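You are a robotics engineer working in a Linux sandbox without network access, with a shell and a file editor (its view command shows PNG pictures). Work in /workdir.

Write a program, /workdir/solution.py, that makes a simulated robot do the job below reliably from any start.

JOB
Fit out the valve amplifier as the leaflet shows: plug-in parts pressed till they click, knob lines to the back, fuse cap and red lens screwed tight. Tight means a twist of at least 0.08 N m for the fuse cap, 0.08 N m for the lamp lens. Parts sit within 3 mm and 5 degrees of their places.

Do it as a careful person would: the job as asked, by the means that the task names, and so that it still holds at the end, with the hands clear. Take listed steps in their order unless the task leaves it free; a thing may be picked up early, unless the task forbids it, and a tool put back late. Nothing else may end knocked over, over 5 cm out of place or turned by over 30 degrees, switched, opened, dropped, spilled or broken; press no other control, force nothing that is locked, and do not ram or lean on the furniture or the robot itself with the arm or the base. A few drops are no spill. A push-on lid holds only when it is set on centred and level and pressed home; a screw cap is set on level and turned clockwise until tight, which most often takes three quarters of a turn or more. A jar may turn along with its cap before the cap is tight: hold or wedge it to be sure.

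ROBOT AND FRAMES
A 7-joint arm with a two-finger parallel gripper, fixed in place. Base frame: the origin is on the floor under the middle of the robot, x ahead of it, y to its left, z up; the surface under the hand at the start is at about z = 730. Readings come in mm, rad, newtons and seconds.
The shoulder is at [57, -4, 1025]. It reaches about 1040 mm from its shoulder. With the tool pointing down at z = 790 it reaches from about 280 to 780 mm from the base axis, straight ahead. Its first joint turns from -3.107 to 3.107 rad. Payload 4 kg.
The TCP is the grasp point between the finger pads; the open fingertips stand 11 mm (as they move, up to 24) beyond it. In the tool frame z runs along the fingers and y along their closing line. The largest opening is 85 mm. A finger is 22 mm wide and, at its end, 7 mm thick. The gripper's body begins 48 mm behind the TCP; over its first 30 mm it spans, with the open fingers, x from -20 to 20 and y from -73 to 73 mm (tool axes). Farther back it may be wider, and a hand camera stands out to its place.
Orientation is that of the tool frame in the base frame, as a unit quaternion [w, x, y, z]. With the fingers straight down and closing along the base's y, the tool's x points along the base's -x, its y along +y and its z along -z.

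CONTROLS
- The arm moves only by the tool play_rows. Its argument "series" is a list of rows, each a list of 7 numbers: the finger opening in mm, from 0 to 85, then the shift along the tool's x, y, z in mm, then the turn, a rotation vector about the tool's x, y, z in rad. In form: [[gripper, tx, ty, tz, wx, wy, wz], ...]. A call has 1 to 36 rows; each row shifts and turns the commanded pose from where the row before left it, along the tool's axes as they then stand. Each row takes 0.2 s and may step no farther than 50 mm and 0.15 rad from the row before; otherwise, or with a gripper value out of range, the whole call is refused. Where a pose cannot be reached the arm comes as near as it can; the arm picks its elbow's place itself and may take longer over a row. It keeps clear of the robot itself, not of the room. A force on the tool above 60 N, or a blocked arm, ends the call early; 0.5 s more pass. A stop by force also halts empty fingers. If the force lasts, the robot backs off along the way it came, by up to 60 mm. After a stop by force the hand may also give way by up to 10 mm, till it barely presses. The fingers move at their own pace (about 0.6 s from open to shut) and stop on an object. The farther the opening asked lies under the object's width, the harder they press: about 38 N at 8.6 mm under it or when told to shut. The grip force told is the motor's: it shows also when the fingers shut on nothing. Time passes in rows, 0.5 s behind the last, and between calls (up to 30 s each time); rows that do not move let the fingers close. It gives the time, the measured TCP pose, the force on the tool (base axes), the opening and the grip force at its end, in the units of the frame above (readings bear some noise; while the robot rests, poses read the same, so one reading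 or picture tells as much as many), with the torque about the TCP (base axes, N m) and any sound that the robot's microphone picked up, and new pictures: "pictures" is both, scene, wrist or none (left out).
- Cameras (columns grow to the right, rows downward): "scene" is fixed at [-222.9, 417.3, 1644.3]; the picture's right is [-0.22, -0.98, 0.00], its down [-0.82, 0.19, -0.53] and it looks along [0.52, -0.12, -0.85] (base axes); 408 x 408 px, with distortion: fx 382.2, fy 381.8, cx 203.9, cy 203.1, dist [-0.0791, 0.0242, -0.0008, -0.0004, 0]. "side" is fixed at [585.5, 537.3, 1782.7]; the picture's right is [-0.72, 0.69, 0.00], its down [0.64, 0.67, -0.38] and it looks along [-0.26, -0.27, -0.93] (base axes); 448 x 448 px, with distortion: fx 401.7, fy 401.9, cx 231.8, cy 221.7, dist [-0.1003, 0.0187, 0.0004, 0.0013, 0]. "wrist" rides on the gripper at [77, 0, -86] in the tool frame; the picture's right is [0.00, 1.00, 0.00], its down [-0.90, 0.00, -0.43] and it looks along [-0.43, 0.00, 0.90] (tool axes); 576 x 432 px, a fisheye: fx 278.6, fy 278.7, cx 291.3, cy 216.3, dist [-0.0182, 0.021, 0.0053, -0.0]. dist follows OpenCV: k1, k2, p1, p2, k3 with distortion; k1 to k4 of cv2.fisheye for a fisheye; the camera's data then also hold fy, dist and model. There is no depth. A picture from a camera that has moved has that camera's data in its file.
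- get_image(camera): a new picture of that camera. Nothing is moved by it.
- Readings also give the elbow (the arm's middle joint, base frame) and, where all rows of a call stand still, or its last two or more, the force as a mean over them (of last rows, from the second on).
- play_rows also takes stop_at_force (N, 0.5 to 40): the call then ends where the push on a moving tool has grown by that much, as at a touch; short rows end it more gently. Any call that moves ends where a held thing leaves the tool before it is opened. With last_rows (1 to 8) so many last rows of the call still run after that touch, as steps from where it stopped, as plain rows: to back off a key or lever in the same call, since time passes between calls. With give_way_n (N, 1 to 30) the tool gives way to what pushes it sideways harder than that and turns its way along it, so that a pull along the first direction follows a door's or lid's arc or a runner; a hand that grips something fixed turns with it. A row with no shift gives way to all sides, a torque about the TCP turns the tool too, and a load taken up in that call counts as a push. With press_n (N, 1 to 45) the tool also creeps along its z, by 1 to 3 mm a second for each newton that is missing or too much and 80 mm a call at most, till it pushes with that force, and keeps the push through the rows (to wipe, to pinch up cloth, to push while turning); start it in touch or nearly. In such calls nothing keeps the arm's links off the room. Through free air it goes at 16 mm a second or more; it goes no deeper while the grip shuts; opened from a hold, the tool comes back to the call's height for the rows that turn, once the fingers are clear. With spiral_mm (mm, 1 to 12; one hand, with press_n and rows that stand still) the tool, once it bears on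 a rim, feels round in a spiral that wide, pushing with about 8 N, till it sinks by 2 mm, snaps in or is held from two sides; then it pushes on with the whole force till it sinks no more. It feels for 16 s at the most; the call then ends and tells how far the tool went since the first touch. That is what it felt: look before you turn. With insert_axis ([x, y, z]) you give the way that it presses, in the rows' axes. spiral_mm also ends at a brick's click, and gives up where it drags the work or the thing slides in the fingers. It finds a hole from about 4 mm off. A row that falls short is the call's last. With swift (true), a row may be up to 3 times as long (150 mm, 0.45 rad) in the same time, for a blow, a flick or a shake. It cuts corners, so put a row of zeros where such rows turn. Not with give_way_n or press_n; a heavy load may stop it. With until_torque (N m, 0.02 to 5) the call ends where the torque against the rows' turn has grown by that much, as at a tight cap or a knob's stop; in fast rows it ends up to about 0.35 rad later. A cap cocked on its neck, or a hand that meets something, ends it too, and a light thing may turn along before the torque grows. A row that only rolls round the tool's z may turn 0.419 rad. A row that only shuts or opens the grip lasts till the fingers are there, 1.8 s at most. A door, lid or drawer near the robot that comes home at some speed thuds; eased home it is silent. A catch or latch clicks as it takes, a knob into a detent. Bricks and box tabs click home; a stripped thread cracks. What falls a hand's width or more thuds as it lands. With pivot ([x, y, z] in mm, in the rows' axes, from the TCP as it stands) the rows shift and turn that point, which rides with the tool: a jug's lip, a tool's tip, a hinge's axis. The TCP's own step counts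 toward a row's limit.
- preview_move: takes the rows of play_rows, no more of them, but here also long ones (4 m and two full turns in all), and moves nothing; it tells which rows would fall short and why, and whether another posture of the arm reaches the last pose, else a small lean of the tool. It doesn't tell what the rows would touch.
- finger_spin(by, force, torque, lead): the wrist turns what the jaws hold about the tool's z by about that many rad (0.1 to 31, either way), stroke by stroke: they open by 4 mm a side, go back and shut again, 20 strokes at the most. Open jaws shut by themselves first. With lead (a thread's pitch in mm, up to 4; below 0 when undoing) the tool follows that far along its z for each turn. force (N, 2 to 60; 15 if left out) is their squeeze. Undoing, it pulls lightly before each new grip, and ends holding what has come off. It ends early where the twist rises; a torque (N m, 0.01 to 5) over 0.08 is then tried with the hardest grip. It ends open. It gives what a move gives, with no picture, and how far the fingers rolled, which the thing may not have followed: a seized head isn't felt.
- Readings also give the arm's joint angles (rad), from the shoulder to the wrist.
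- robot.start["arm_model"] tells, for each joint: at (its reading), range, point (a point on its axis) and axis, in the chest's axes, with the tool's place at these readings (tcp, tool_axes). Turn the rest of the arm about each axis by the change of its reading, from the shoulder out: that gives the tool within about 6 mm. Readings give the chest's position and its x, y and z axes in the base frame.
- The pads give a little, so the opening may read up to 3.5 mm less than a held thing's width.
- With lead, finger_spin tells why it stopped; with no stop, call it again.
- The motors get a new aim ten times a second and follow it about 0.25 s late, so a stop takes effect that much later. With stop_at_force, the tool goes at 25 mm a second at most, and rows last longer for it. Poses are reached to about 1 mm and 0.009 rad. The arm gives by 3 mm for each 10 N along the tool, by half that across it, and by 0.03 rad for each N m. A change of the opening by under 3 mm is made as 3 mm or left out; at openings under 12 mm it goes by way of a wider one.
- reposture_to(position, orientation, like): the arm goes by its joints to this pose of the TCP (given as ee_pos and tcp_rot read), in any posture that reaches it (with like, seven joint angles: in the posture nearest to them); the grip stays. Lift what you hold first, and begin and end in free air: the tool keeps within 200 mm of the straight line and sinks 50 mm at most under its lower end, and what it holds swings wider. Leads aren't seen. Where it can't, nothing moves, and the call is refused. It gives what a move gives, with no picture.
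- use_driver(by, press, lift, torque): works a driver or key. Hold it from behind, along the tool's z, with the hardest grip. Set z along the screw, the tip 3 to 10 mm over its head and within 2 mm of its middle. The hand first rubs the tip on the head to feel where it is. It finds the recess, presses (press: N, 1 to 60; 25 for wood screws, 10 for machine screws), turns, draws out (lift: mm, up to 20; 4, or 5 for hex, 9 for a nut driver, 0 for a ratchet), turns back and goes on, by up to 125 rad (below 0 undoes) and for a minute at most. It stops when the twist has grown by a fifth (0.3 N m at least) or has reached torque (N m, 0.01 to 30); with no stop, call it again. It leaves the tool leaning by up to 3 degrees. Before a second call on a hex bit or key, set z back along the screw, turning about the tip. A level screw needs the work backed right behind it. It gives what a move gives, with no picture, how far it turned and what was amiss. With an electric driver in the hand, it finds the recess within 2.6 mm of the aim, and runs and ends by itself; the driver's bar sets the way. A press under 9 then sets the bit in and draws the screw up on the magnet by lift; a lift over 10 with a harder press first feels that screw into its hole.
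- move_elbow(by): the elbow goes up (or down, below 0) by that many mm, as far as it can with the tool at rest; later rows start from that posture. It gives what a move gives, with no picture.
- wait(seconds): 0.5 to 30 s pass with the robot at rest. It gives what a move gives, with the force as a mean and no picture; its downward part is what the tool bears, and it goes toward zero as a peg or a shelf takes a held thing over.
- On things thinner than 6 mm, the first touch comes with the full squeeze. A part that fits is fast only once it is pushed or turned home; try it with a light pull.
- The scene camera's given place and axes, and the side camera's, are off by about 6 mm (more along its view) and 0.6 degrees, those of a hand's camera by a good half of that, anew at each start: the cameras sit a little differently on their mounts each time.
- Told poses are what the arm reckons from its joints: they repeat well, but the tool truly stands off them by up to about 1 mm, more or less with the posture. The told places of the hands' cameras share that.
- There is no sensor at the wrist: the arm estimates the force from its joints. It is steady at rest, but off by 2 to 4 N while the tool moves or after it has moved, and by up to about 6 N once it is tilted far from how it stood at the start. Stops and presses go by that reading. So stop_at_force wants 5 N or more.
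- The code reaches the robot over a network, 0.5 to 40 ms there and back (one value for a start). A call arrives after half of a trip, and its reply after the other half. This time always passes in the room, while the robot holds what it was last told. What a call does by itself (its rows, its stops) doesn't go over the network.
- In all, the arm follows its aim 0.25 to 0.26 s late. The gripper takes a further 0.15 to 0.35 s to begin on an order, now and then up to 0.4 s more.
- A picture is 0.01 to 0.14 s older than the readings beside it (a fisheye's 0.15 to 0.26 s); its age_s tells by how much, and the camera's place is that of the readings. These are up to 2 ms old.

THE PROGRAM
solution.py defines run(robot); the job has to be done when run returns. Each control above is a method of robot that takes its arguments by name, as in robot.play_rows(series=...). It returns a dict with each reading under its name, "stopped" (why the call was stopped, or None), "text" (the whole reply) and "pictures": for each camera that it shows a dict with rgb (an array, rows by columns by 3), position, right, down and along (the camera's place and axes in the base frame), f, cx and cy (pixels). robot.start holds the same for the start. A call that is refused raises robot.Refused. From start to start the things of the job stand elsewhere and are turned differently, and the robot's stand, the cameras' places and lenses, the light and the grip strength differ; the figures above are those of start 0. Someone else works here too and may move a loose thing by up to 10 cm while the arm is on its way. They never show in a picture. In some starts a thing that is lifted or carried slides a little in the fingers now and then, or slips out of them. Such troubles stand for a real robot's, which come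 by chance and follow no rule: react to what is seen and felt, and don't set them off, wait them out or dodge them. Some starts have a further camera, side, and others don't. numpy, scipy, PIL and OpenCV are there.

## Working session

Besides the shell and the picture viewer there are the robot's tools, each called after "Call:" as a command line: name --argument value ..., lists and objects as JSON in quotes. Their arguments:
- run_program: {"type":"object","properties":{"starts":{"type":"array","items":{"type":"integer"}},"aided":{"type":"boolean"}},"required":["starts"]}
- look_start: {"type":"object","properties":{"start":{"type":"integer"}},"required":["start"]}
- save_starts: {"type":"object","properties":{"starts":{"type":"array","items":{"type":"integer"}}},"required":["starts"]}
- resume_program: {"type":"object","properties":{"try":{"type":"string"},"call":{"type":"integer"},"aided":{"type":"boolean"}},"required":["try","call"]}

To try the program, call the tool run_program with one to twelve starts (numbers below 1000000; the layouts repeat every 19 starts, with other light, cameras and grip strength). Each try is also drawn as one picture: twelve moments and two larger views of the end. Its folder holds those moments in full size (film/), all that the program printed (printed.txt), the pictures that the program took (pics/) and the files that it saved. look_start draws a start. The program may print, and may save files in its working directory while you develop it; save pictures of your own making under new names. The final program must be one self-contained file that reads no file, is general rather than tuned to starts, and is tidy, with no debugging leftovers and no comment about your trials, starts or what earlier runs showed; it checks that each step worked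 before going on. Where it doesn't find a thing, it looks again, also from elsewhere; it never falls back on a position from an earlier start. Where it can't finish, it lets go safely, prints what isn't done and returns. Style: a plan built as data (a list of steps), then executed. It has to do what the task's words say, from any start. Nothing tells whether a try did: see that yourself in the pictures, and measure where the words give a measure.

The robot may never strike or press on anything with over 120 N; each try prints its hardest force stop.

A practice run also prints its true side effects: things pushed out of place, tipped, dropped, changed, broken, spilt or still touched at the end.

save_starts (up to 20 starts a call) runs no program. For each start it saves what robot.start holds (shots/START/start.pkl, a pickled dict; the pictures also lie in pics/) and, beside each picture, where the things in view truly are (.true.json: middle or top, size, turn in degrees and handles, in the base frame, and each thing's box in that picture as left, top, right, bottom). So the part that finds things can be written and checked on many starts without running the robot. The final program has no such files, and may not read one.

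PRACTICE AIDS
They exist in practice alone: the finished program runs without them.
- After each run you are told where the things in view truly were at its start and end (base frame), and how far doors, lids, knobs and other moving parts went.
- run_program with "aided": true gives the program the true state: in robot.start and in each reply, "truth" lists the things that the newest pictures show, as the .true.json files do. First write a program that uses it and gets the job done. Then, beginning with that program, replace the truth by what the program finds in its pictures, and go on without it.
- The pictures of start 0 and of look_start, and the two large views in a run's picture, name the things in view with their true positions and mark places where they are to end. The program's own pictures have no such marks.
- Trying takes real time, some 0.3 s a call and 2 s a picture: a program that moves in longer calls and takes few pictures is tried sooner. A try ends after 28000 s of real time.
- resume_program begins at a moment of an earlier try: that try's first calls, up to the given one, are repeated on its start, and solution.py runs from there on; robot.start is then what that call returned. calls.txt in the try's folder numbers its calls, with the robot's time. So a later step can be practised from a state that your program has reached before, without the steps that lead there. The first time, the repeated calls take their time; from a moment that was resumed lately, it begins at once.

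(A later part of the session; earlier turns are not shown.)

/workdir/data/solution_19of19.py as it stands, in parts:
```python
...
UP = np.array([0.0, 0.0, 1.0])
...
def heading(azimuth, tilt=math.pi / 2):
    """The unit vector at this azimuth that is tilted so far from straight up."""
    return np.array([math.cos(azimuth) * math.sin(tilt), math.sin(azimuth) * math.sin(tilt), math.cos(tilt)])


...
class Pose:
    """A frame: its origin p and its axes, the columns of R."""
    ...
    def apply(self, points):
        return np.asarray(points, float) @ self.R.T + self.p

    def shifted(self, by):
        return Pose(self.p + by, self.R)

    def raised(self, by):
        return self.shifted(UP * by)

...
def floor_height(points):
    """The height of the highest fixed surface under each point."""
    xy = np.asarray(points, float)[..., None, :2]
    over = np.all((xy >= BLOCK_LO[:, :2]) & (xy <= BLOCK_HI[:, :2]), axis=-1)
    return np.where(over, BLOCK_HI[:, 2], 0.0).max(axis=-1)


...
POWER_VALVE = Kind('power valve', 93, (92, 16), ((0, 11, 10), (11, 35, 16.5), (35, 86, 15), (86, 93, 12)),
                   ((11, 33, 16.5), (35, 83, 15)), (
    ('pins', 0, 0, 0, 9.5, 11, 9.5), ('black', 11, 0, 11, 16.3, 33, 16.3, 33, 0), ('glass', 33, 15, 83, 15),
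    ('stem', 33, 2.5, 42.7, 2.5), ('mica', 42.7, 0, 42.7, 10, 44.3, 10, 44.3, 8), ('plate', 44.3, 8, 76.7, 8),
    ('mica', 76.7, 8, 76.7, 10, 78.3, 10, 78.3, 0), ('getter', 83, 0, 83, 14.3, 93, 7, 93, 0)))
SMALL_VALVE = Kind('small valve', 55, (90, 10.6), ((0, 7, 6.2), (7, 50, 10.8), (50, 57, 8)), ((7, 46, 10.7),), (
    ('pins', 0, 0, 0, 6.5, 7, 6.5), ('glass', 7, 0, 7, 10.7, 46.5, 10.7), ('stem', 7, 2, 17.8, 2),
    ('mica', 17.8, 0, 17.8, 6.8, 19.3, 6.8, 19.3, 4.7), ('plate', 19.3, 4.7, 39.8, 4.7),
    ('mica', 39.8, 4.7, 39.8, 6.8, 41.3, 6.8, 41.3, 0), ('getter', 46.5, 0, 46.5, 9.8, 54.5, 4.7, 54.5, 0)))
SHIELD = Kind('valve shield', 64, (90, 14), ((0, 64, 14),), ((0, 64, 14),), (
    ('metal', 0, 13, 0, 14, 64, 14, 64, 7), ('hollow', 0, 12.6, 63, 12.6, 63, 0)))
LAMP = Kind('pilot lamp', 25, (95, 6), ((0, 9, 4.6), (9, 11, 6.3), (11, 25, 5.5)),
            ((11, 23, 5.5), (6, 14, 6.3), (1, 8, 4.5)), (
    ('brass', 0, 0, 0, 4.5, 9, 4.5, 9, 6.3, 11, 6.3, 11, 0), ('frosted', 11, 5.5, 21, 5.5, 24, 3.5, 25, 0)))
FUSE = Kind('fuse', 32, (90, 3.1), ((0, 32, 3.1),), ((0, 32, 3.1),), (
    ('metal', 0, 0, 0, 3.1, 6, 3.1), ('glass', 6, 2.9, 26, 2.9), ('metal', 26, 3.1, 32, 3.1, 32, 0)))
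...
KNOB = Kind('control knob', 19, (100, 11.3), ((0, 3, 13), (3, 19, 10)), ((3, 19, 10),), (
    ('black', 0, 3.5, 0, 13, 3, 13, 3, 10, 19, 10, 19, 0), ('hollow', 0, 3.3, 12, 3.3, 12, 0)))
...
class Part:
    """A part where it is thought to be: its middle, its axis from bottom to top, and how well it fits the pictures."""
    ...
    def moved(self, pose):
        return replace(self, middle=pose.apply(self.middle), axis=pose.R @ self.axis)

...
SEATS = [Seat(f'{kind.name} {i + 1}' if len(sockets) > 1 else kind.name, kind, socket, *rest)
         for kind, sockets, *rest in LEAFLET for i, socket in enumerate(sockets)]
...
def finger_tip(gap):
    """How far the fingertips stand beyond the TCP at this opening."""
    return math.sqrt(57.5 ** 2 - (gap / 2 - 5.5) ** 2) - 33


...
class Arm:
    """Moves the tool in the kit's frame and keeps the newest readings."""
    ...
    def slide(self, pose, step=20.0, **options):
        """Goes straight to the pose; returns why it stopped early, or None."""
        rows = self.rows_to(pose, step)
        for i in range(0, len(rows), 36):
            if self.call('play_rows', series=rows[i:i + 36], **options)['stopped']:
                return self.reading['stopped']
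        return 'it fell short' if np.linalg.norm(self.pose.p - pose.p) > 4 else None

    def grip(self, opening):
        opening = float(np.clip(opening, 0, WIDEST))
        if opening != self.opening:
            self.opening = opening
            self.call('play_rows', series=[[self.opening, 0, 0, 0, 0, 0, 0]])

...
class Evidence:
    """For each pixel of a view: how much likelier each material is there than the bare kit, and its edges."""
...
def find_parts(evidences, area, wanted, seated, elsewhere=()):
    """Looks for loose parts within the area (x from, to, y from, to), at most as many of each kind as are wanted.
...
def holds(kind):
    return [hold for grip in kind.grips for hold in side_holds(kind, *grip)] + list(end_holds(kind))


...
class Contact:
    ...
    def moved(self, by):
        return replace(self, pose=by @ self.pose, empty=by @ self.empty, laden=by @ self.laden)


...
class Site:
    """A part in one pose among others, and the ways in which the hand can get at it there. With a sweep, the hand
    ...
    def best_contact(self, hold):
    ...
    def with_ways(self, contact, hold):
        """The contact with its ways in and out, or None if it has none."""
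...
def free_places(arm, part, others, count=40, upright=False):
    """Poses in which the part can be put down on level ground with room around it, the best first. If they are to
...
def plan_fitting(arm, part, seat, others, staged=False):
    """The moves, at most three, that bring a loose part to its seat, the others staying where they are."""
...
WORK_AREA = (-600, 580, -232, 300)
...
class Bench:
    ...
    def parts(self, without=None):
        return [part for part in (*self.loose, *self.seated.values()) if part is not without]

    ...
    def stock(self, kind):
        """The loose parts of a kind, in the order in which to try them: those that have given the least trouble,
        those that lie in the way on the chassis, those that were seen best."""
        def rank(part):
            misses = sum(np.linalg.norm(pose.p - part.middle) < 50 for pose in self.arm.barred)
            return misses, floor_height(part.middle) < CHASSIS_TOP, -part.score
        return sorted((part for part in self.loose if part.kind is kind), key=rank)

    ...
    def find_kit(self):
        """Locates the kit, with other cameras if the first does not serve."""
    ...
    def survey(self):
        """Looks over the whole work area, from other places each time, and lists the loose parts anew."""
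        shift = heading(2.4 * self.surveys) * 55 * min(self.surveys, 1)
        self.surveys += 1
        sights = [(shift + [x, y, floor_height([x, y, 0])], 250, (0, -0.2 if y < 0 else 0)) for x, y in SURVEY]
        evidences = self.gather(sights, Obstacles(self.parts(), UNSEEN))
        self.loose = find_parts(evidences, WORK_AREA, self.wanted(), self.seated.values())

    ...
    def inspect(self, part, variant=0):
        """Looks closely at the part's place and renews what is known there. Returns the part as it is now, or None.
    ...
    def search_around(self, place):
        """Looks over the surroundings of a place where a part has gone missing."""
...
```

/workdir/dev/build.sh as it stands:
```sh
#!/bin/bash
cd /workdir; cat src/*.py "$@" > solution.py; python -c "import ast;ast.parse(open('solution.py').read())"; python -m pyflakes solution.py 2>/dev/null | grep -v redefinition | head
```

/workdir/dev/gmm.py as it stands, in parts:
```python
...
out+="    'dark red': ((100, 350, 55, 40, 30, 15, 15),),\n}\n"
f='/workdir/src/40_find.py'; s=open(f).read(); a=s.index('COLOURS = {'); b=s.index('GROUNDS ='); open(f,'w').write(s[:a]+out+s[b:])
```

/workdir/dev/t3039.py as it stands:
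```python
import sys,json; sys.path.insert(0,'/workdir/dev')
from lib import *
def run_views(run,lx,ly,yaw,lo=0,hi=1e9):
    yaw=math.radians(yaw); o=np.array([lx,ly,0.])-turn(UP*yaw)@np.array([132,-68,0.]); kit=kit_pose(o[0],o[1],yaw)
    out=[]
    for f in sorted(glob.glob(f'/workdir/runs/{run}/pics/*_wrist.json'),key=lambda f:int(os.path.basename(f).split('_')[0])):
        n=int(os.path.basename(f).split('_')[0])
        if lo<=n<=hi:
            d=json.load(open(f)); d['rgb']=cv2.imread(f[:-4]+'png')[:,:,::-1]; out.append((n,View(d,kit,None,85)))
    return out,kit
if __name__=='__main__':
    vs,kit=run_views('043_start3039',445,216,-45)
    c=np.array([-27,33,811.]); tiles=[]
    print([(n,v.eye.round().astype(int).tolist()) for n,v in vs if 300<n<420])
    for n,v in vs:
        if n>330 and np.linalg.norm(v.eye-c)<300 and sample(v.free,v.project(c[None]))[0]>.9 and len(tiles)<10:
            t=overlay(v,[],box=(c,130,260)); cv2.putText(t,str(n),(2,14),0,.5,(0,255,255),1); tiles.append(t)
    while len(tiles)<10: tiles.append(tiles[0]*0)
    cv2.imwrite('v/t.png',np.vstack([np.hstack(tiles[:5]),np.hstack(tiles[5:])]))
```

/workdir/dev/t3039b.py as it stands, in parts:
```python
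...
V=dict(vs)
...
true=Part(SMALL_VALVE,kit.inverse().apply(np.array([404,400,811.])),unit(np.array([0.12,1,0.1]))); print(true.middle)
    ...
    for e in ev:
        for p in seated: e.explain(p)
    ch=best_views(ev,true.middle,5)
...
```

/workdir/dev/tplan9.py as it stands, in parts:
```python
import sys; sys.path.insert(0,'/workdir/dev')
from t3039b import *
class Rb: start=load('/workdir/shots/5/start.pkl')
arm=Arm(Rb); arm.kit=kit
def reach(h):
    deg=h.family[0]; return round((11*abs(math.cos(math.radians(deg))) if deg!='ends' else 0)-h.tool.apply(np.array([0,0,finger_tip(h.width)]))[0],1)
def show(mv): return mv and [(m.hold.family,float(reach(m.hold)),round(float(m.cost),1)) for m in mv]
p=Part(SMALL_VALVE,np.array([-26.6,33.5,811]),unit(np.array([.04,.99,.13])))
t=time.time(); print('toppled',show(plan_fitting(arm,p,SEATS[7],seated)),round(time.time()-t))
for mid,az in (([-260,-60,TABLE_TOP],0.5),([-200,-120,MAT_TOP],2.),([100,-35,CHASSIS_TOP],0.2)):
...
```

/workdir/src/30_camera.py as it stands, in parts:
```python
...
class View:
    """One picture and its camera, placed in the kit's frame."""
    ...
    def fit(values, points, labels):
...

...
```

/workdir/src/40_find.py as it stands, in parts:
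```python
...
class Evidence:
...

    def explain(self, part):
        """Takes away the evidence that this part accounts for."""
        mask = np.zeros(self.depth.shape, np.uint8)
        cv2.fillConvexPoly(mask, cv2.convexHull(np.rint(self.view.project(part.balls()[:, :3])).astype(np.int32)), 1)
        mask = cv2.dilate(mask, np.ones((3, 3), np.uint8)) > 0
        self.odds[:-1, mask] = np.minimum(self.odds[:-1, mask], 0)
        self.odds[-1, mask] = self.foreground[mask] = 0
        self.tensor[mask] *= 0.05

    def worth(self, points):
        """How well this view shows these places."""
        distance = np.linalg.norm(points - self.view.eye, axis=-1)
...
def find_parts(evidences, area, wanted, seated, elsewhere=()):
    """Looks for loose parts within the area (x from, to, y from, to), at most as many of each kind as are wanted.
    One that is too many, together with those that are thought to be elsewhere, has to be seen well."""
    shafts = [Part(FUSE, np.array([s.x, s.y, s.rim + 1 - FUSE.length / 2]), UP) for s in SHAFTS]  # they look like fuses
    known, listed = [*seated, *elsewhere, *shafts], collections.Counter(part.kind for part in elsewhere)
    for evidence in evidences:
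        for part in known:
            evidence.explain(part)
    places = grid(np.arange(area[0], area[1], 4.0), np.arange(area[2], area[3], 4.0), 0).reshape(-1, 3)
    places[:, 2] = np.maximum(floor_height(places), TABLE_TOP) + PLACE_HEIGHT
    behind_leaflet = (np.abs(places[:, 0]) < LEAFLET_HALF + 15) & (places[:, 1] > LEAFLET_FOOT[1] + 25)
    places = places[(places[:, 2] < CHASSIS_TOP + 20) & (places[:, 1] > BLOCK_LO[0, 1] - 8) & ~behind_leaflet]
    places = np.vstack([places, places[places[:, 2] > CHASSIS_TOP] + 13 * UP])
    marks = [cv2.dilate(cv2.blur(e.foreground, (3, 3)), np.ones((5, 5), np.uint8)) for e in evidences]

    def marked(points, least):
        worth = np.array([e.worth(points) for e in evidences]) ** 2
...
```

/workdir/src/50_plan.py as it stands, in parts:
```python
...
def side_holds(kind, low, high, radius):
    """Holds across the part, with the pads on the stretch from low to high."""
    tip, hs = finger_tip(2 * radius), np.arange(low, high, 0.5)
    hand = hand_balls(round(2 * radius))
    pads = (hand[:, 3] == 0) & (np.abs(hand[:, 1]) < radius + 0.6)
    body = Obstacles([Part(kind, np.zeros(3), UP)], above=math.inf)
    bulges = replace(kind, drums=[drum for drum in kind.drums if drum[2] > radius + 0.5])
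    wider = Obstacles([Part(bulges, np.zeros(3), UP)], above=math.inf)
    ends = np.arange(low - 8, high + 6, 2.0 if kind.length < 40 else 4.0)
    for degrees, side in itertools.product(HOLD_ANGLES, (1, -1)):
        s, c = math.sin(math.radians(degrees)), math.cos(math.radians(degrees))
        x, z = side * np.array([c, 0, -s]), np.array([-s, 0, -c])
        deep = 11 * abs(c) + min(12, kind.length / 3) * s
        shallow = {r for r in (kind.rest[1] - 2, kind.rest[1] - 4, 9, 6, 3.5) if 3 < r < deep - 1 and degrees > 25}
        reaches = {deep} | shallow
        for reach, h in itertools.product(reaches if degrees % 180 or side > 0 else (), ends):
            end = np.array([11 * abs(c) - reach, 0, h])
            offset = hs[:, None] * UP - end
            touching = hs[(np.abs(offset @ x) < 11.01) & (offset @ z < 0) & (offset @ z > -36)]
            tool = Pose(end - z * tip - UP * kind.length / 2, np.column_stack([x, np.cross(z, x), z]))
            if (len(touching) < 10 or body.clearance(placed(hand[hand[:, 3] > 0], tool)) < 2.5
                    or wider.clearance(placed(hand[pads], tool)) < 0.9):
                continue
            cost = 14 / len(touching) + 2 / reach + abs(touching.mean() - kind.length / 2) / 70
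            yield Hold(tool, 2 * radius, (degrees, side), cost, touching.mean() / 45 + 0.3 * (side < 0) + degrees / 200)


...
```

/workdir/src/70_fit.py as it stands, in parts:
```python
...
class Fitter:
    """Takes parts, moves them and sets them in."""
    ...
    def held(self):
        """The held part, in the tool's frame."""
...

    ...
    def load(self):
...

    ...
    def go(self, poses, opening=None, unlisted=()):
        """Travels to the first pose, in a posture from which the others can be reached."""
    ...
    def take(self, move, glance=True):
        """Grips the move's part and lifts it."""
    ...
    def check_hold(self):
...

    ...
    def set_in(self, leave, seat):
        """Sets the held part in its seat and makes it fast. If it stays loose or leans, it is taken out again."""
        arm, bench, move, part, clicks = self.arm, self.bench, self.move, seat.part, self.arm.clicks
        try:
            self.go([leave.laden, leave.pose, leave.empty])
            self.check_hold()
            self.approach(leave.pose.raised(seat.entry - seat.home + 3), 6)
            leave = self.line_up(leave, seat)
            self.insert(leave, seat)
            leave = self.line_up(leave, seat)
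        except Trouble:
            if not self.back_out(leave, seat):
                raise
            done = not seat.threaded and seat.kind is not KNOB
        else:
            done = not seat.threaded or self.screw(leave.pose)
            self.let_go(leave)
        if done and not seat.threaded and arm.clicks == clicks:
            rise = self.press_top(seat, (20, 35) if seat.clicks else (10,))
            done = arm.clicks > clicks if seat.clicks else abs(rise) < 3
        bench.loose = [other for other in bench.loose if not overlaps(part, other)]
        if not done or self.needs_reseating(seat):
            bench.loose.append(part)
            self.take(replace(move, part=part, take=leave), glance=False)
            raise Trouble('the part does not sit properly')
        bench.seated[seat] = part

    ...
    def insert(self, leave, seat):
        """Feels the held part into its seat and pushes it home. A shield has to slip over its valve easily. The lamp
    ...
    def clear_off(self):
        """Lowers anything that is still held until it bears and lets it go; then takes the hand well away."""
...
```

```bash
cd /workdir && export OMP_NUM_THREADS=1 && cp -r src data/src_bak9 && python - <<'E'
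def sub(f,a,b):
    s=open(f).read(); assert s.count(a)==1,(f,a,s.count(a)); open(f,'w').write(s.replace(a,b))
sub('src/50_plan.py','''        shallow = {r for r in (kind.rest[1] - 2, kind.rest[1] - 4, 9, 6, 3.5) if 3 < r < deep - 1 and degrees > 25}
        reaches = {deep} | shallow
''','''        reaches = {deep} | {r for r in shallow if min(3, radius / 2) < r < deep - 1 and degrees > 25}
''')
sub('src/50_plan.py','''    ends = np.arange(low - 8, high + 6, 2.0 if kind.length < 40 else 4.0)
''','''    ends = np.arange(low - 8, high + 6, 2.0 if kind.length < 40 else 4.0)
    shallow = (kind.rest[1] - 2, kind.rest[1] - 4, 9, 6, min(kind.rest[1] - 1.2, 4.8), 3.5)
''')
sub('src/50_plan.py','''            cost = 14 / len(touching) + 2 / reach + abs(touching.mean() - kind.length / 2) / 70
''','''            squeezing_out = 2 / reach + 0.85 * min(max(5.5 - reach, 0), 2) ** 2
            cost = 14 / len(touching) + squeezing_out + abs(touching.mean() - kind.length / 2) / 70
''')
sub('src/50_plan.py','''    """Holds across the part, with the pads on the stretch from low to high."""''','''    """Holds across the part, with the pads on the stretch from low to high. A hold's reach is how far the fingertips
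    go past the part's axis; with little of it, the part is easily squeezed out."""''')
sub('src/70_fit.py','''seat.home + 3), 6)
''','''seat.home + 3), 6)
            self.check_hold()
''')
sub('src/40_find.py','''    def explain(self, part):
        """Takes away the evidence that this part accounts for."""
''','''    def explain(self, part, hiding=False):
        """Takes away the evidence that this part accounts for. What a hiding part covers counts as unseen."""
''')
sub('src/40_find.py','''        self.tensor[mask] *= 0.05
''','''        self.tensor[mask] *= 0.05
        if hiding:
            self.depth[mask] = 0
''')
sub('src/40_find.py','''        for part in known:
            evidence.explain(part)
''','''        for part in known:
            evidence.explain(part, hiding=part in seated)
''')
E
grep -n "self.depth" src/40_find.py | head -3; grep -n -B1 "^class Part" src/*.py; sed -i 's/e.explain(p)/e.explain(p,True)/' dev/t3039b.py; python dev/t3039b.py | cut -c1-260; python dev/tplan9.py | tail -4
```

```text
158:        self.depth = depth * (view.free > 0)
196:        mask = np.zeros(self.depth.shape, np.uint8)
203:            self.depth[mask] = 0
src/10_parts.py-53-@dataclass(frozen=True, eq=False)
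src/10_parts.py:54:class Part:
0.6591796875 [398.58 357.18  -0.09]
[-26.52  34.05 811.09]
[387, 389, 391, 394] [(387, 0.71), (389, 0.71), (394, 0.62), (391, 0.62)]
 free [-26.85  33.61 810.63] [0.05 0.99 0.11] 0.28 [1.93] [[0.18, 0.58], [0.18, 0.57], [0.19, 0.74], [0.2, 0.73]]
 settle [-27.13  33.68 810.04] [0.03 1.   0.08] 0.5
  [('control knob', [80.0, -137.0, 752.0], [0.0, 0.0, 1.0], np.float64(1.39)), ('pilot lamp', [-37.0, -131.0, 748.0], [-0.97, -0.23, -0.09], 1.09), ('valve shield', [-11.0, 80.0, 838.0], [-0.05, 0.15, -0.99], 0.34)]
[396, 398, 400, 402, 404, 407, 409, 411, 413, 415, 417] [(407, 0.76)]
 free [-27.42  33.78 810.98] [0.06 0.99 0.12] 0.41 [2.49] [[0.38, 0.93]]
 settle [-27.48  33.78 809.  ] [0.04 0.99 0.12] 0.64
  [('control knob', [80.0, -137.0, 752.0], [0.0, 0.0, 1.0], np.float64(1.36)), ('pilot lamp', [-36.0, -131.0, 748.0], [-0.96, -0.25, -0.09], 1.23), ('small valve', [-28.0, 34.0, 812.0], [0.02, 1.0, -0.05], 0.57)]
[442, 444, 446, 448, 450, 452, 456, 461] [(450, 0.68), (452, 0.51), (448, 0.41)]
 free [-26.51  33.45 811.03] [0.06 0.99 0.08] 0.28 [1.94] [[0.31, 0.87], [0.16, 0.66], [0.11, 0.39]]
 settle [-27.04  33.99 809.  ] [0.   0.99 0.11] 0.52
  [('control knob', [80.0, -137.0, 752.0], [0.0, 0.0, 1.0], np.float64(1.41)), ('pilot lamp', [-36.0, -131.0, 748.0], [-0.97, -0.25, -0.09], 1.1), ('small valve', [-27.0, 33.0, 812.0], [-0.03, 1.0, 0.0], 0.49), ('valve shield', [-72.0, 50.0, 827.0], [-0.06, 0.
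toppled None 26
fuse [-260.   -60.   758.1] [((90, -1), 1.9, 8.9)] 30
fuse [-200.  -120.   745.1] None 1
fuse [100.  -35.  796.1] None 1
```

```bash
cd /workdir && export OMP_NUM_THREADS=1 && cat > dev/tplan11.py <<'E'
import sys; sys.path.insert(0,'/workdir/dev')
exec(open('/workdir/dev/tplan9.py').read().split("t=time.time()")[0])
S=Site(arm,p,seated)
print([(h.family,float(reach(h)),round(float(h.cost),1),bool(S.with_ways(S.best_contact(h),h))) for h in holds(SMALL_VALVE) if S.best_contact(h)])
others=[s.part for s in SEATS[:12]]
for mid,az in (([-200,-120,0],2.),([-200,-120,0],0.3),([100,-35,0],0.2),([250,-50,0],1.2),([250,-50,0],2.5),([0,-160,0],0),([-450,0,0],1)):
    mid=np.array(mid,float); mid[2]=floor_height(mid)+3.1; f=Part(FUSE,mid,heading(az)); S=Site(arm,f,others); t=time.time()
    c=[(h.family,float(reach(h))) for h in holds(FUSE) if S.best_contact(h)]
    print(mid,az,len(c),sorted(set(c),key=str)[:4],show(plan_fitting(arm,f,SEATS[12],others)),round(time.time()-t))
E
python dev/tplan11.py | tail -8 | cut -c1-230
```

```text
[]
[-200.  -120.   745.1] 2.0 0 [] None 2
[-200.  -120.   745.1] 0.3 16 [((105, -1), 1.9), ((105, 1), 1.9), ((81, -1), 1.9), ((81, 1), 1.9)] [((90, -1), 1.9, 8.9)] 32
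[100.  -35.  796.1] 0.2 0 [] None 3
[250.  -50.  745.1] 1.2 138 [((105, -1), 1.9), ((105, 1), 1.9), ((72, -1), 1.9), ((72, 1), 1.9)] [((90, -1), 1.9, 8.9)] 31
[250.  -50.  745.1] 2.5 138 [((105, -1), 1.9), ((105, 1), 1.9), ((72, -1), 1.9), ((72, 1), 1.9)] [((90, -1), 1.9, 8.9)] 32
[   0.  -160.   745.1] 0 138 [((105, -1), 1.9), ((105, 1), 1.9), ((72, -1), 1.9), ((72, 1), 1.9)] [((90, -1), 1.9, 8.9)] 34
[-450.     0.   733.1] 1 138 [((105, -1), 1.9), ((105, 1), 1.9), ((72, -1), 1.9), ((72, 1), 1.9)] [((90, -1), 1.9, 8.9)] 26
```

```bash
cd /workdir && export OMP_NUM_THREADS=1 && nproc && cat > dev/tall.py <<'E'
import sys,glob,pickle,time,os
for f in sorted(glob.glob(sys.argv[1]+'/*.py')): exec(compile(open(f).read(),f,'exec'))
def reach(h):
    deg=h.family[0]; return round(float((11*abs(math.cos(math.radians(deg))) if deg!='ends' else 0)-h.tool.apply(np.array([0,0,finger_tip(h.width)]))[0]),1)
s=int(sys.argv[2]); d=pickle.load(open(f'/workdir/data/s{s}.pkl','rb')); kit=Pose(*d['kit']); m=Pose(*d['mount'])
P=find_parts([Evidence(View(p,kit,m,85)) for p in d['pics']],WORK_AREA,collections.Counter(x.kind for x in SEATS),[])
class Rb: start=pickle.load(open(f'/workdir/shots/{s}/start.pkl','rb'))
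arm=Arm(Rb); arm.kit=kit; seated=[]; out=[]
for seat in SEATS[:13]:
    t=time.process_time(); mv=None
    for p in sorted((p for p in P if p.kind is seat.kind),key=lambda p:-p.score):
        mv=plan_fitting(arm,p,seat,[q for q in P if q is not p]+seated)
        if mv: break
    out.append((s,seat.name,mv and [(x.hold.family[0],reach(x.hold),round(float(x.cost),1)) for x in mv],time.process_time()-t))
    P=[q for q in P if q is not p]; seated.append(seat.part)
pickle.dump(out,open(f'/tmp/tall_{os.path.basename(sys.argv[1])}_{s}.pkl','wb'))
E
cat > dev/tall_sum.py <<'E'
import pickle,glob,sys,collections
for v in sys.argv[1:]:
    R=[r for f in glob.glob(f'/tmp/tall_{v}_[0-9]*.pkl') for r in pickle.load(open(f,'rb'))]
    M=[(r[1].rstrip(' 123'),m) for r in R for m in r[2] or []]
    print(v,len(R),'seats',len(M),'moves; none',[r[:2] for r in R if not r[2]],'cpu %.0f max %.0f'%(sum(r[3] for r in R),max(r[3] for r in R)))
    print('  shallow',dict(collections.Counter((k,m[1]) for k,m in M if m[1]<5.5 and m[0]!='ends')),'ends',dict(collections.Counter(k for k,m in M if m[0]=='ends')))
E
time (for s in 0 1 2 3 4 5 6 7 8 9 13 14 16 17; do echo "data/src_bak9 $s"; echo "src $s"; done | xargs -P $(nproc) -L1 python dev/tall.py); python dev/tall_sum.py src_bak9 src
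```

```text
1
Still running in the background as job /tmp/bash_jobs.1000/2762a4debfd7 (pid 20345).
```

```bash
cd /workdir && ls /tmp/tall_* | wc -l; python dev/tall_sum.py src_bak9 src
```

```text
21
src_bak9 143 seats 160 moves; none [(0, 'power valve 2'), (4, 'power valve 2'), (5, 'pilot lamp')] cpu 200 max 7
  shallow {('pilot lamp', 3.5): 4, ('valve shield', 3.5): 4, ('pilot lamp', 4.0): 8, ('small valve', 3.5): 4, ('capacitor', 3.5): 1} ends {'small valve': 4}
src 130 seats 146 moves; none [(0, 'power valve 2'), (4, 'power valve 2'), (5, 'pilot lamp')] cpu 304 max 34
  shallow {('pilot lamp', 4.8): 4, ('pilot lamp', 4.0): 7, ('small valve', 4.8): 1, ('valve shield', 4.8): 2} ends {'capacitor': 1, 'small valve': 2}
```

```bash
cd /workdir && python dev/tall_sum.py src_bak9 src; python - <<'E'
import pickle,glob
for f in sorted(glob.glob('/tmp/tall_src_[0-9]*.pkl')):
    new=pickle.load(open(f,'rb')); old=pickle.load(open(f.replace('tall_src_','tall_src_bak9_'),'rb'))
    for a,b in zip(old,new):
        if a[2] and [m[:2] for m in a[2]]!=[m[:2] for m in b[2] or []] and (len(a[2])!=len(b[2] or []) or any(m[1]<5.5 for m in b[2])): print(a[0],a[1],a[2],'->',b[2],round(b[3]))
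E
```

```text
src_bak9 182 seats 206 moves; none [(0, 'power valve 2'), (4, 'power valve 2'), (5, 'pilot lamp')] cpu 243 max 7
  shallow {('rectifier valve', 3.5): 1, ('pilot lamp', 4.0): 9, ('pilot lamp', 3.5): 7, ('valve shield', 3.5): 4, ('small valve', 3.5): 7, ('capacitor', 3.5): 1} ends {'small valve': 4, 'capacitor': 1}
src 182 seats 211 moves; none [(0, 'power valve 2'), (4, 'power valve 2'), (5, 'pilot lamp')] cpu 426 max 34
  shallow {('pilot lamp', 4.8): 5, ('pilot lamp', 4.0): 11, ('small valve', 4.8): 3, ('valve shield', 4.8): 2} ends {'small valve': 5, 'capacitor': 2}
0 pilot lamp [(30, 3.5, 4.1)] -> [(30, 4.0, 6.2)] 2
1 pilot lamp [(120, 3.5, 3.9), (48, 4.0, 4.8)] -> [(120, 4.8, 4.6), (30, 4.0, 6.0)] 31
13 small valve 1 [(72, 3.5, 5.2)] -> [('ends', 4.2, 5.8), (30, 9.0, 3.2)] 3
14 small valve 1 [(81, 3.5, 5.3)] -> [(72, 4.8, 6.0)] 2
14 small valve 3 [(81, 3.5, 6.4)] -> [(81, 6.0, 5.0), (36, 8.6, 3.5)] 1
14 pilot lamp [(136, 3.5, 4.6), (30, 3.5, 4.1)] -> [(128, 4.8, 5.0), (30, 4.0, 6.2)] 20
16 small valve 2 [(48, 3.5, 5.4)] -> [(55, 4.8, 6.3)] 2
16 pilot lamp [(36, 3.5, 4.7)] -> [(42, 4.0, 6.6)] 25
17 rectifier valve [(90, 3.5, 6.1)] -> [(105, 14.4, 3.0), (48, 6.0, 4.2)] 2
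2 capacitor 1 [(55, 3.5, 5.8)] -> [('ends', 11.0, 4.3), (36, 13.5, 3.2)] 6
2 pilot lamp [(105, 6.0, 3.3), (48, 4.0, 4.8)] -> [(105, 6.0, 3.3), (30, 4.0, 6.0)] 29
3 valve shield 1 [(72, 3.5, 4.3)] -> [(72, 4.8, 4.6)] 3
6 small valve 3 [(55, 3.5, 5.8)] -> [(105, 6.0, 3.2), (36, 8.6, 3.5)] 3
6 valve shield 1 [(81, 3.5, 4.9)] -> [(81, 4.8, 5.4)] 2
6 pilot lamp [(81, 4.0, 4.6)] -> [(81, 4.8, 5.4)] 1
7 small valve 1 [(81, 3.5, 4.6)] -> [(48, 4.8, 5.4)] 3
8 pilot lamp [(30, 3.5, 4.1)] -> [(36, 4.8, 5.8)] 2
9 pilot lamp [(105, 3.5, 3.6), (30, 4.0, 4.2)] -> [(105, 4.8, 4.4), (30, 4.0, 6.1)] 27
```

```bash
cd /workdir && export OMP_NUM_THREADS=1 && cat > dev/tghost.py <<'E'
import sys; sys.path.insert(0,'/workdir/dev')
from t3039b import *
ns=sorted(V); starts=[n for i,n in enumerate(ns) if n>390 and abs(V[n].eye[0]-90)<110 and V[n].eye[1]<-70 and i+2<len(ns) and V[ns[i+1]].eye[0]>V[n].eye[0]+120 and V[ns[i+2]].eye[0]>V[n].eye[0]+280]
sets=[[387,389,391,394]]+[ns[ns.index(n):ns.index(n)+11] for n in starts[:9]]
old=Evidence.explain
for st in sets:
  for mode in ('old','new'):
    Evidence.explain=old if mode=='new' else (lambda self,p,hiding=False: old(self,p))
    P=find_parts([Evidence(V[n]) for n in st],(-175,175,-100,110),{SMALL_VALVE:3,SHIELD:2,POWER_VALVE:1,LAMP:1,KNOB:1},seated)
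    print(st[0],mode,[('TRUE' if np.linalg.norm(p.middle-true.middle)<6 and p.kind is SMALL_VALVE else p.kind.name[-6:]+str(p.middle.round().astype(int).tolist()),round(float(p.score),2)) for p in P])
E
timeout 550 python dev/tghost.py | tail -n +3 | cut -c1-220
```

```text
387 old []
387 new [('t lamp[83, 40, 806]', 0.55)]
396 old []
396 new [('TRUE', 0.64), (' valve[54, -8, 819]', 0.49), (' valve[32, 74, 823]', 0.43)]
439 old []
439 new [(' valve[-26, 53, 811]', 0.48), (' valve[65, 8, 834]', 0.47), ('l knob[-76, 55, 815]', 0.43)]
468 old []
468 new [(' valve[-23, 38, 823]', 0.63), (' valve[-30, 78, 833]', 0.51)]
494 old []
494 new [(' valve[-23, 37, 820]', 0.53), ('t lamp[44, 81, 812]', 0.65), (' valve[106, 15, 814]', 0.45)]
537 old []
537 new [('TRUE', 0.47), ('t lamp[10, 12, 814]', 0.48)]
566 old []
566 new [(' valve[-26, 32, 823]', 0.5), ('l knob[-74, 51, 813]', 0.52), (' valve[55, -2, 824]', 0.49), ('t lamp[-9, 82, 817]', 0.64), (' valve[-51, 81, 835]', 0.47)]
593 old []
593 new [('TRUE', 0.52), ('shield[28, 83, 828]', 0.41), ('t lamp[-103, 10, 799]', 0.47)]
620 old []
620 new [(' valve[-28, 39, 824]', 0.56), (' valve[62, 13, 820]', 0.6), ('l knob[-75, 51, 811]', 0.48), ('t lamp[13, -7, 810]', 0.5)]
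648 old []
648 new [(' valve[59, -24, 826]', 0.59), (' valve[-28, 25, 820]', 0.5), ('t lamp[-34, 81, 810]', 0.63)]
```

```bash
cd /workdir && export OMP_NUM_THREADS=1 && cp data/src_bak9/40_find.py src/40_find.py && sed -i 's/e.explain(p,True)/e.explain(p)/' dev/t3039b.py && cat > dev/tghost2.py <<'E'
import sys; sys.path.insert(0,'/workdir/dev')
from t3039b import *
top=[n for n in V if n>390 and np.linalg.norm((V[n].eye-true.middle)[:2])<95]
print([(n,V[n].eye.round().astype(int).tolist()) for n in top])
for st in zip(top,top[1:]):
    P=find_parts([Evidence(V[n]) for n in st],(-70,20,-20,70),{SMALL_VALVE:2,SHIELD:1,LAMP:1,KNOB:1},seated)
    print(st,[('TRUE' if np.linalg.norm(p.middle-true.middle)<6 and p.kind is SMALL_VALVE else p.kind.name[-6:]+str(p.middle.round().astype(int).tolist()),round(float(p.score),2)) for p in P],end='; ')
E
timeout 550 python dev/tghost2.py | tail -n +3 | cut -c1-900; grep -n "def look" -A32 src/35_look.py | sed -n 18,60p
```

```text
[(407, [-39, 39, 1051]), (450, [8, -53, 1051]), (479, [36, 45, 1052]), (506, [-51, -8, 1051]), (579, [-12, 55, 1050]), (604, [-24, -47, 1052]), (630, [54, 21, 1052]), (659, [-48, 23, 1051]), (727, [19, 54, 1052]), (755, [-46, -25, 1050]), (780, [55, -11, 1051]), (826, [-29, 47, 1051]), (868, [-5, -53, 1052]), (892, [44, 37, 1051]), (941, [-53, 6, 1051]), (1028, [0, 57, 1051])]
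(407, 450) [(' valve[-26, 21, 812]', 0.43)]; (450, 479) [('shield[-44, -7, 825]', 0.43), (' valve[-22, 33, 823]', 0.44)]; (479, 506) [('shield[-29, 2, 825]', 0.55), (' valve[-27, 38, 820]', 0.45)]; (506, 579) [(' valve[-26, 38, 820]', 0.5)]; (579, 604) [('TRUE', 0.58)]; (604, 630) [(' valve[-26, 34, 820]', 0.45)]; (630, 659) []; (659, 727) [(' valve[-27, 41, 819]', 0.51)]; (727, 755) [(' valve[-27, 33, 820]', 0.48)]; (755, 780) [(' valve[-25, 30, 820]', 0.47)]; (780, 826) []; (826, 868) [('TRUE', 0.51)]; (868, 892) [('TRUE', 0.46)]; (892, 941) [(' valve[-26, 34, 821]', 0.43)]; (941, 1028) [(' valve[-28, 35, 820]', 0.48)]; 
21-    def snap(self):
22-        picture = self.arm.robot.get_image(camera='wrist')['pictures']['wrist']
23-        return View(picture, self.arm.kit, self.mount_error, self.arm.gap)
24-
25:    def look(self, target, distance, obstacles, slant=(0.0, 0.0), roll=0.0):
26-        """A view of the target from about this distance, or the nearest one that the arm can take. The slant is the
27-        horizontal part of the direction from the target to the camera; the roll counts from the arm's outward line."""
28-        arm = self.arm
29-        arm.make_room(obstacles, opening=WIDEST)
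30-        target = np.asarray(target, float)
31-        outward = math.atan2(*(target - arm.shoulder)[1::-1])
32-        slants = [np.asarray(slant) + size * heading(outward + a)[:2]
33-                  for size in (0, 0.15, 0.3, 0.45, 0.6, 0.8) for a in (np.arange(8) * math.pi / 4 if size else [0])]
34-        options = sorted(((np.linalg.norm(s - slant) + (farther - 1) * 1.5 + abs(rolled) * 0.15, *s, farther, rolled)
35-                          for s in slants if np.linalg.norm(s) < 0.9
36-                          for farther in (1, 1.15, 1.3, 1.5) for rolled in (0, 0.6, -0.6, 1.2, -1.2)))
37-        hand, tried = hand_balls(round(arm.gap), coarse=True), 0
38-        for _, sx, sy, farther, rolled in options:
39-            azimuth, tilt = math.atan2(sy, sx), math.asin(math.hypot(sx, sy))
40-            pose = looking_at(target, distance * farther, azimuth, tilt, outward + roll + rolled)
41-            posture, cost = arm.posture([pose], arm.joints)
42-            if cost < 2 and obstacles.clearance(placed(hand, pose)) > 15:
43-                try:
44-                    arm.travel(pose, posture, obstacles)
45-                    return self.snap()
46-                except Trouble:
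47-                    tried += 1
48-                    if tried > 3:
49-                        break
50-        raise Trouble('that place cannot be looked at')
51-
```

```bash
cd /workdir && export OMP_NUM_THREADS=1 && diff -r data/src_bak9 src | grep -c '^[<>]'; cat > dev/inject5.py <<'E'


# ---- test: let the fuse and the lamp fall on the mat, then fit them
def run(robot):
    f = Fitter(robot); b = f.bench; arm = f.arm
    b.find_kit(); b.survey()
    for seat in (SEATS[12], SEATS[11]):
        try:
            part = b.inspect(b.stock(seat.kind)[0])
            mv = plan_fitting(arm, part, seat, b.parts(without=part))[0]
            f.take(mv)
            place = next(p for p in free_places(arm, part, b.parts()) if abs(p.axis[2]) < .5)
            pose = arm.pose.shifted(place.middle + 30 * UP - f.held.moved(arm.pose).middle)
            f.go([pose]); arm.grip(30); f.move = None
            arm.slide(arm.pose.raised(50)); b.search_around(place.middle)
            f.fit(seat); print('fitted', seat.name)
        except Trouble as t:
            print('FAILED', seat.name, t)
    f.clear_off()
E
dev/build.sh dev/inject5.py
```

```text
11
```

Call:
run_program --starts '[2030,2031,2032]'

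```text
start 2030: the program ran to its end; ended at 331 s after 131 calls; force stops 0; side effects: none; picture: runs/046_start2030/film.png
truly, at the start (base frame, mm): fuse middle [104.0, 450.0, 758.0], turned -45.0 degrees; small valve middle [241.0, 268.0, 753.0], turned 11.0 degrees; valve shield middle [594.0, 156.0, 774.0], turned -45.0 degrees; small valve middle [320.0, 601.0, 752.0], turned 24.0 degrees; valve shield middle [672.0, 149.0, 756.0], turned -145.0 degrees; small valve middle [107.0, 365.0, 752.0], turned 80.0 degrees; valve shield middle [657.0, -157.0, 744.0], turned -45.0 degrees; power valve middle [75.0, 685.0, 746.0], turned 133.0 degrees; power valve middle [254.0, 488.0, 790.0], turned -45.0 degrees; rectifier valve middle [290.0, 657.0, 762.0], turned 54.0 degrees; smoothing capacitor middle [698.0, 199.0, 760.0], turned -112.0 degrees; smoothing capacitor middle [896.0, 64.0, 748.0], turned -39.0 degrees; pilot lamp middle [336.0, 159.0, 748.0], turned -94.0 degrees; fuse cap middle [713.0, 23.0, 741.0], turned 48.0 degrees; lamp lens middle [578.0, -15.0, 757.0], turned -45.0 degrees; control knob middle [499.0, 64.0, 751.0], turned -20.0 degrees
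truly, at the end (base frame, mm): small valve middle [241.0, 268.0, 753.0], turned 11.0 degrees; valve shield middle [594.0, 156.0, 774.0], turned -45.0 degrees; small valve middle [320.0, 601.0, 752.0], turned 24.0 degrees; valve shield middle [672.0, 149.0, 756.0], turned -145.0 degrees; small valve middle [107.0, 365.0, 752.0], turned 80.0 degrees; valve shield middle [657.0, -157.0, 744.0], turned -45.0 degrees; power valve middle [75.0, 685.0, 746.0], turned 133.0 degrees; power valve middle [254.0, 488.0, 790.0], turned -45.0 degrees; rectifier valve middle [290.0, 657.0, 762.0], turned 54.0 degrees; smoothing capacitor middle [698.0, 199.0, 760.0], turned -112.0 degrees; smoothing capacitor middle [896.0, 64.0, 748.0], turned -39.0 degrees; pilot lamp middle [335.0, 160.0, 748.0], turned -89.0 degrees; fuse cap middle [713.0, 23.0, 741.0], turned 48.0 degrees; lamp lens middle [578.0, -15.0, 757.0], turned -45.0 degrees; control knob middle [499.0, 64.0, 751.0], turned -20.0 degrees; control knob middle [539.0, 24.0, 751.0], turned -85.0 degrees
fitted fuse
FAILED pilot lamp there is no free way

start 2031: the program ran to its end; ended at 303 s after 129 calls; force stops 0; side effects: none; picture: runs/046_start2031/film.png
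truly, at the start (base frame, mm): small valve middle [335.0, 217.0, 752.0], turned 132.0 degrees; valve shield middle [747.0, 228.0, 756.0], turned -167.0 degrees; small valve middle [206.0, 591.0, 741.0], turned 121.0 degrees; valve shield middle [473.0, 124.0, 756.0], turned -103.0 degrees; small valve middle [360.0, 461.0, 770.0], turned -103.0 degrees; valve shield middle [760.0, 37.0, 756.0], turned 156.0 degrees; power valve middle [300.0, 513.0, 790.0], turned -45.0 degrees; power valve middle [312.0, 690.0, 746.0], turned -68.0 degrees; rectifier valve middle [415.0, 610.0, 764.0], turned 56.0 degrees; smoothing capacitor middle [725.0, 176.0, 760.0], turned -135.0 degrees; smoothing capacitor middle [840.0, 70.0, 759.0], turned 65.0 degrees; pilot lamp middle [199.0, 315.0, 736.0], turned 63.0 degrees; fuse cap middle [732.0, -3.0, 753.0], turned -45.0 degrees; lamp lens middle [684.0, -51.0, 757.0], turned -45.0 degrees; control knob middle [605.0, 29.0, 751.0], turned -20.0 degrees; control knob middle [645.0, -11.0, 751.0], turned -85.0 degrees
truly, at the end (base frame, mm): small valve middle [335.0, 217.0, 752.0], turned 132.0 degrees; valve shield middle [747.0, 228.0, 756.0], turned -167.0 degrees; small valve middle [206.0, 591.0, 741.0], turned 121.0 degrees; valve shield middle [473.0, 124.0, 756.0], turned -103.0 degrees; small valve middle [360.0, 461.0, 770.0], turned -103.0 degrees; valve shield middle [760.0, 37.0, 756.0], turned 156.0 degrees; power valve middle [300.0, 513.0, 790.0], turned -45.0 degrees; power valve middle [312.0, 690.0, 746.0], turned -68.0 degrees; rectifier valve middle [415.0, 610.0, 764.0], turned 56.0 degrees; smoothing capacitor middle [725.0, 176.0, 760.0], turned -135.0 degrees; smoothing capacitor middle [840.0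, 70.0, 759.0], turned 65.0 degrees; pilot lamp middle [199.0, 315.0, 736.0], turned 63.0 degrees; fuse cap middle [732.0, -3.0, 753.0], turned -45.0 degrees; lamp lens middle [684.0, -51.0, 757.0], turned -45.0 degrees; control knob middle [605.0, 29.0, 751.0], turned -20.0 degrees; control knob middle [645.0, -11.0, 751.0], turned -85.0 degrees
fitted fuse
FAILED pilot lamp there is no free way

start 2032: the program ran to its end; ended at 425 s after 175 calls; force stops 0; side effects: none; picture: runs/046_start2032/film.png
truly, at the start (base frame, mm): small valve middle [332.0, 653.0, 752.0], turned -158.0 degrees; valve shield middle [559.0, 191.0, 774.0], turned -45.0 degrees; small valve middle [216.0, 360.0, 752.0], turned 112.0 degrees; valve shield middle [597.0, 152.0, 774.0], turned -45.0 degrees; small valve middle [228.0, 700.0, 754.0], turned -22.0 degrees; valve shield middle [473.0, 15.0, 756.0], turned -162.0 degrees; power valve middle [82.0, 670.0, 746.0], turned -30.0 degrees; power valve middle [159.0, 584.0, 790.0], turned -70.0 degrees; rectifier valve middle [240.0, 605.0, 799.0], turned -45.0 degrees; smoothing capacitor middle [601.0, 228.0, 760.0], turned 66.0 degrees; smoothing capacitor middle [767.0, 204.0, 759.0], turned -135.0 degrees; pilot lamp middle [281.0, 290.0, 748.0], turned -146.0 degrees; fuse cap middle [632.0, 60.0, 753.0], turned -50.0 degrees; lamp lens middle [543.0, 20.0, 757.0], turned -45.0 degrees; control knob middle [464.0, 99.0, 751.0], turned -20.0 degrees; control knob middle [518.0, 51.0, 751.0], turned -142.0 degrees
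truly, at the end (base frame, mm): fuse middle [489.0, 252.0, 809.0], turned -43.0 degrees; small valve middle [332.0, 653.0, 752.0], turned -158.0 degrees; valve shield middle [559.0, 191.0, 774.0], turned -45.0 degrees; small valve middle [216.0, 360.0, 752.0], turned 112.0 degrees; valve shield middle [597.0, 152.0, 774.0], turned -45.0 degrees; small valve middle [228.0, 700.0, 754.0], turned -22.0 degrees; valve shield middle [473.0, 15.0, 756.0], turned -162.0 degrees; power valve middle [82.0, 670.0, 746.0], turned -30.0 degrees; power valve middle [159.0, 584.0, 790.0], turned -70.0 degrees; rectifier valve middle [240.0, 605.0, 799.0], turned -45.0 degrees; smoothing capacitor middle [601.0, 228.0, 760.0], turned 66.0 degrees; smoothing capacitor middle [767.0, 204.0, 759.0], turned -135.0 degrees; pilot lamp middle [445.0, 216.0, 808.0], turned -47.0 degrees; fuse cap middle [632.0, 60.0, 753.0], turned -50.0 degrees; lamp lens middle [543.0, 20.0, 757.0], turned -45.0 degrees; control knob middle [464.0, 99.0, 751.0], turned -20.0 degrees
fitted fuse
fitted pilot lamp
```

```bash
cd /workdir && export OMP_NUM_THREADS=1 && dev/build.sh && python dev/lint.py && cp solution.py data/solution_v3.py && diff data/solution_v2.py solution.py
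```

```text
unused ['run']
long 0 lines 2287
1421c1421,1422
<     """Holds across the part, with the pads on the stretch from low to high."""
---
>     """Holds across the part, with the pads on the stretch from low to high. A hold's reach is how far the fingertips
>     go past the part's axis; with little of it, the part is easily squeezed out."""
1428a1430
>     shallow = (kind.rest[1] - 2, kind.rest[1] - 4, 9, 6, min(kind.rest[1] - 1.2, 4.8), 3.5)
1433,1434c1435
<         shallow = {r for r in (kind.rest[1] - 2, kind.rest[1] - 4, 9, 6, 3.5) if 3 < r < deep - 1 and degrees > 25}
<         reaches = {deep} | shallow
---
>         reaches = {deep} | {r for r in shallow if min(3, radius / 2) < r < deep - 1 and degrees > 25}
1443c1444,1445
<             cost = 14 / len(touching) + 2 / reach + abs(touching.mean() - kind.length / 2) / 70
---
>             squeezing_out = 2 / reach + 0.85 * min(max(5.5 - reach, 0), 2) ** 2
>             cost = 14 / len(touching) + squeezing_out + abs(touching.mean() - kind.length / 2) / 70
2094a2097
>             self.check_hold()
```

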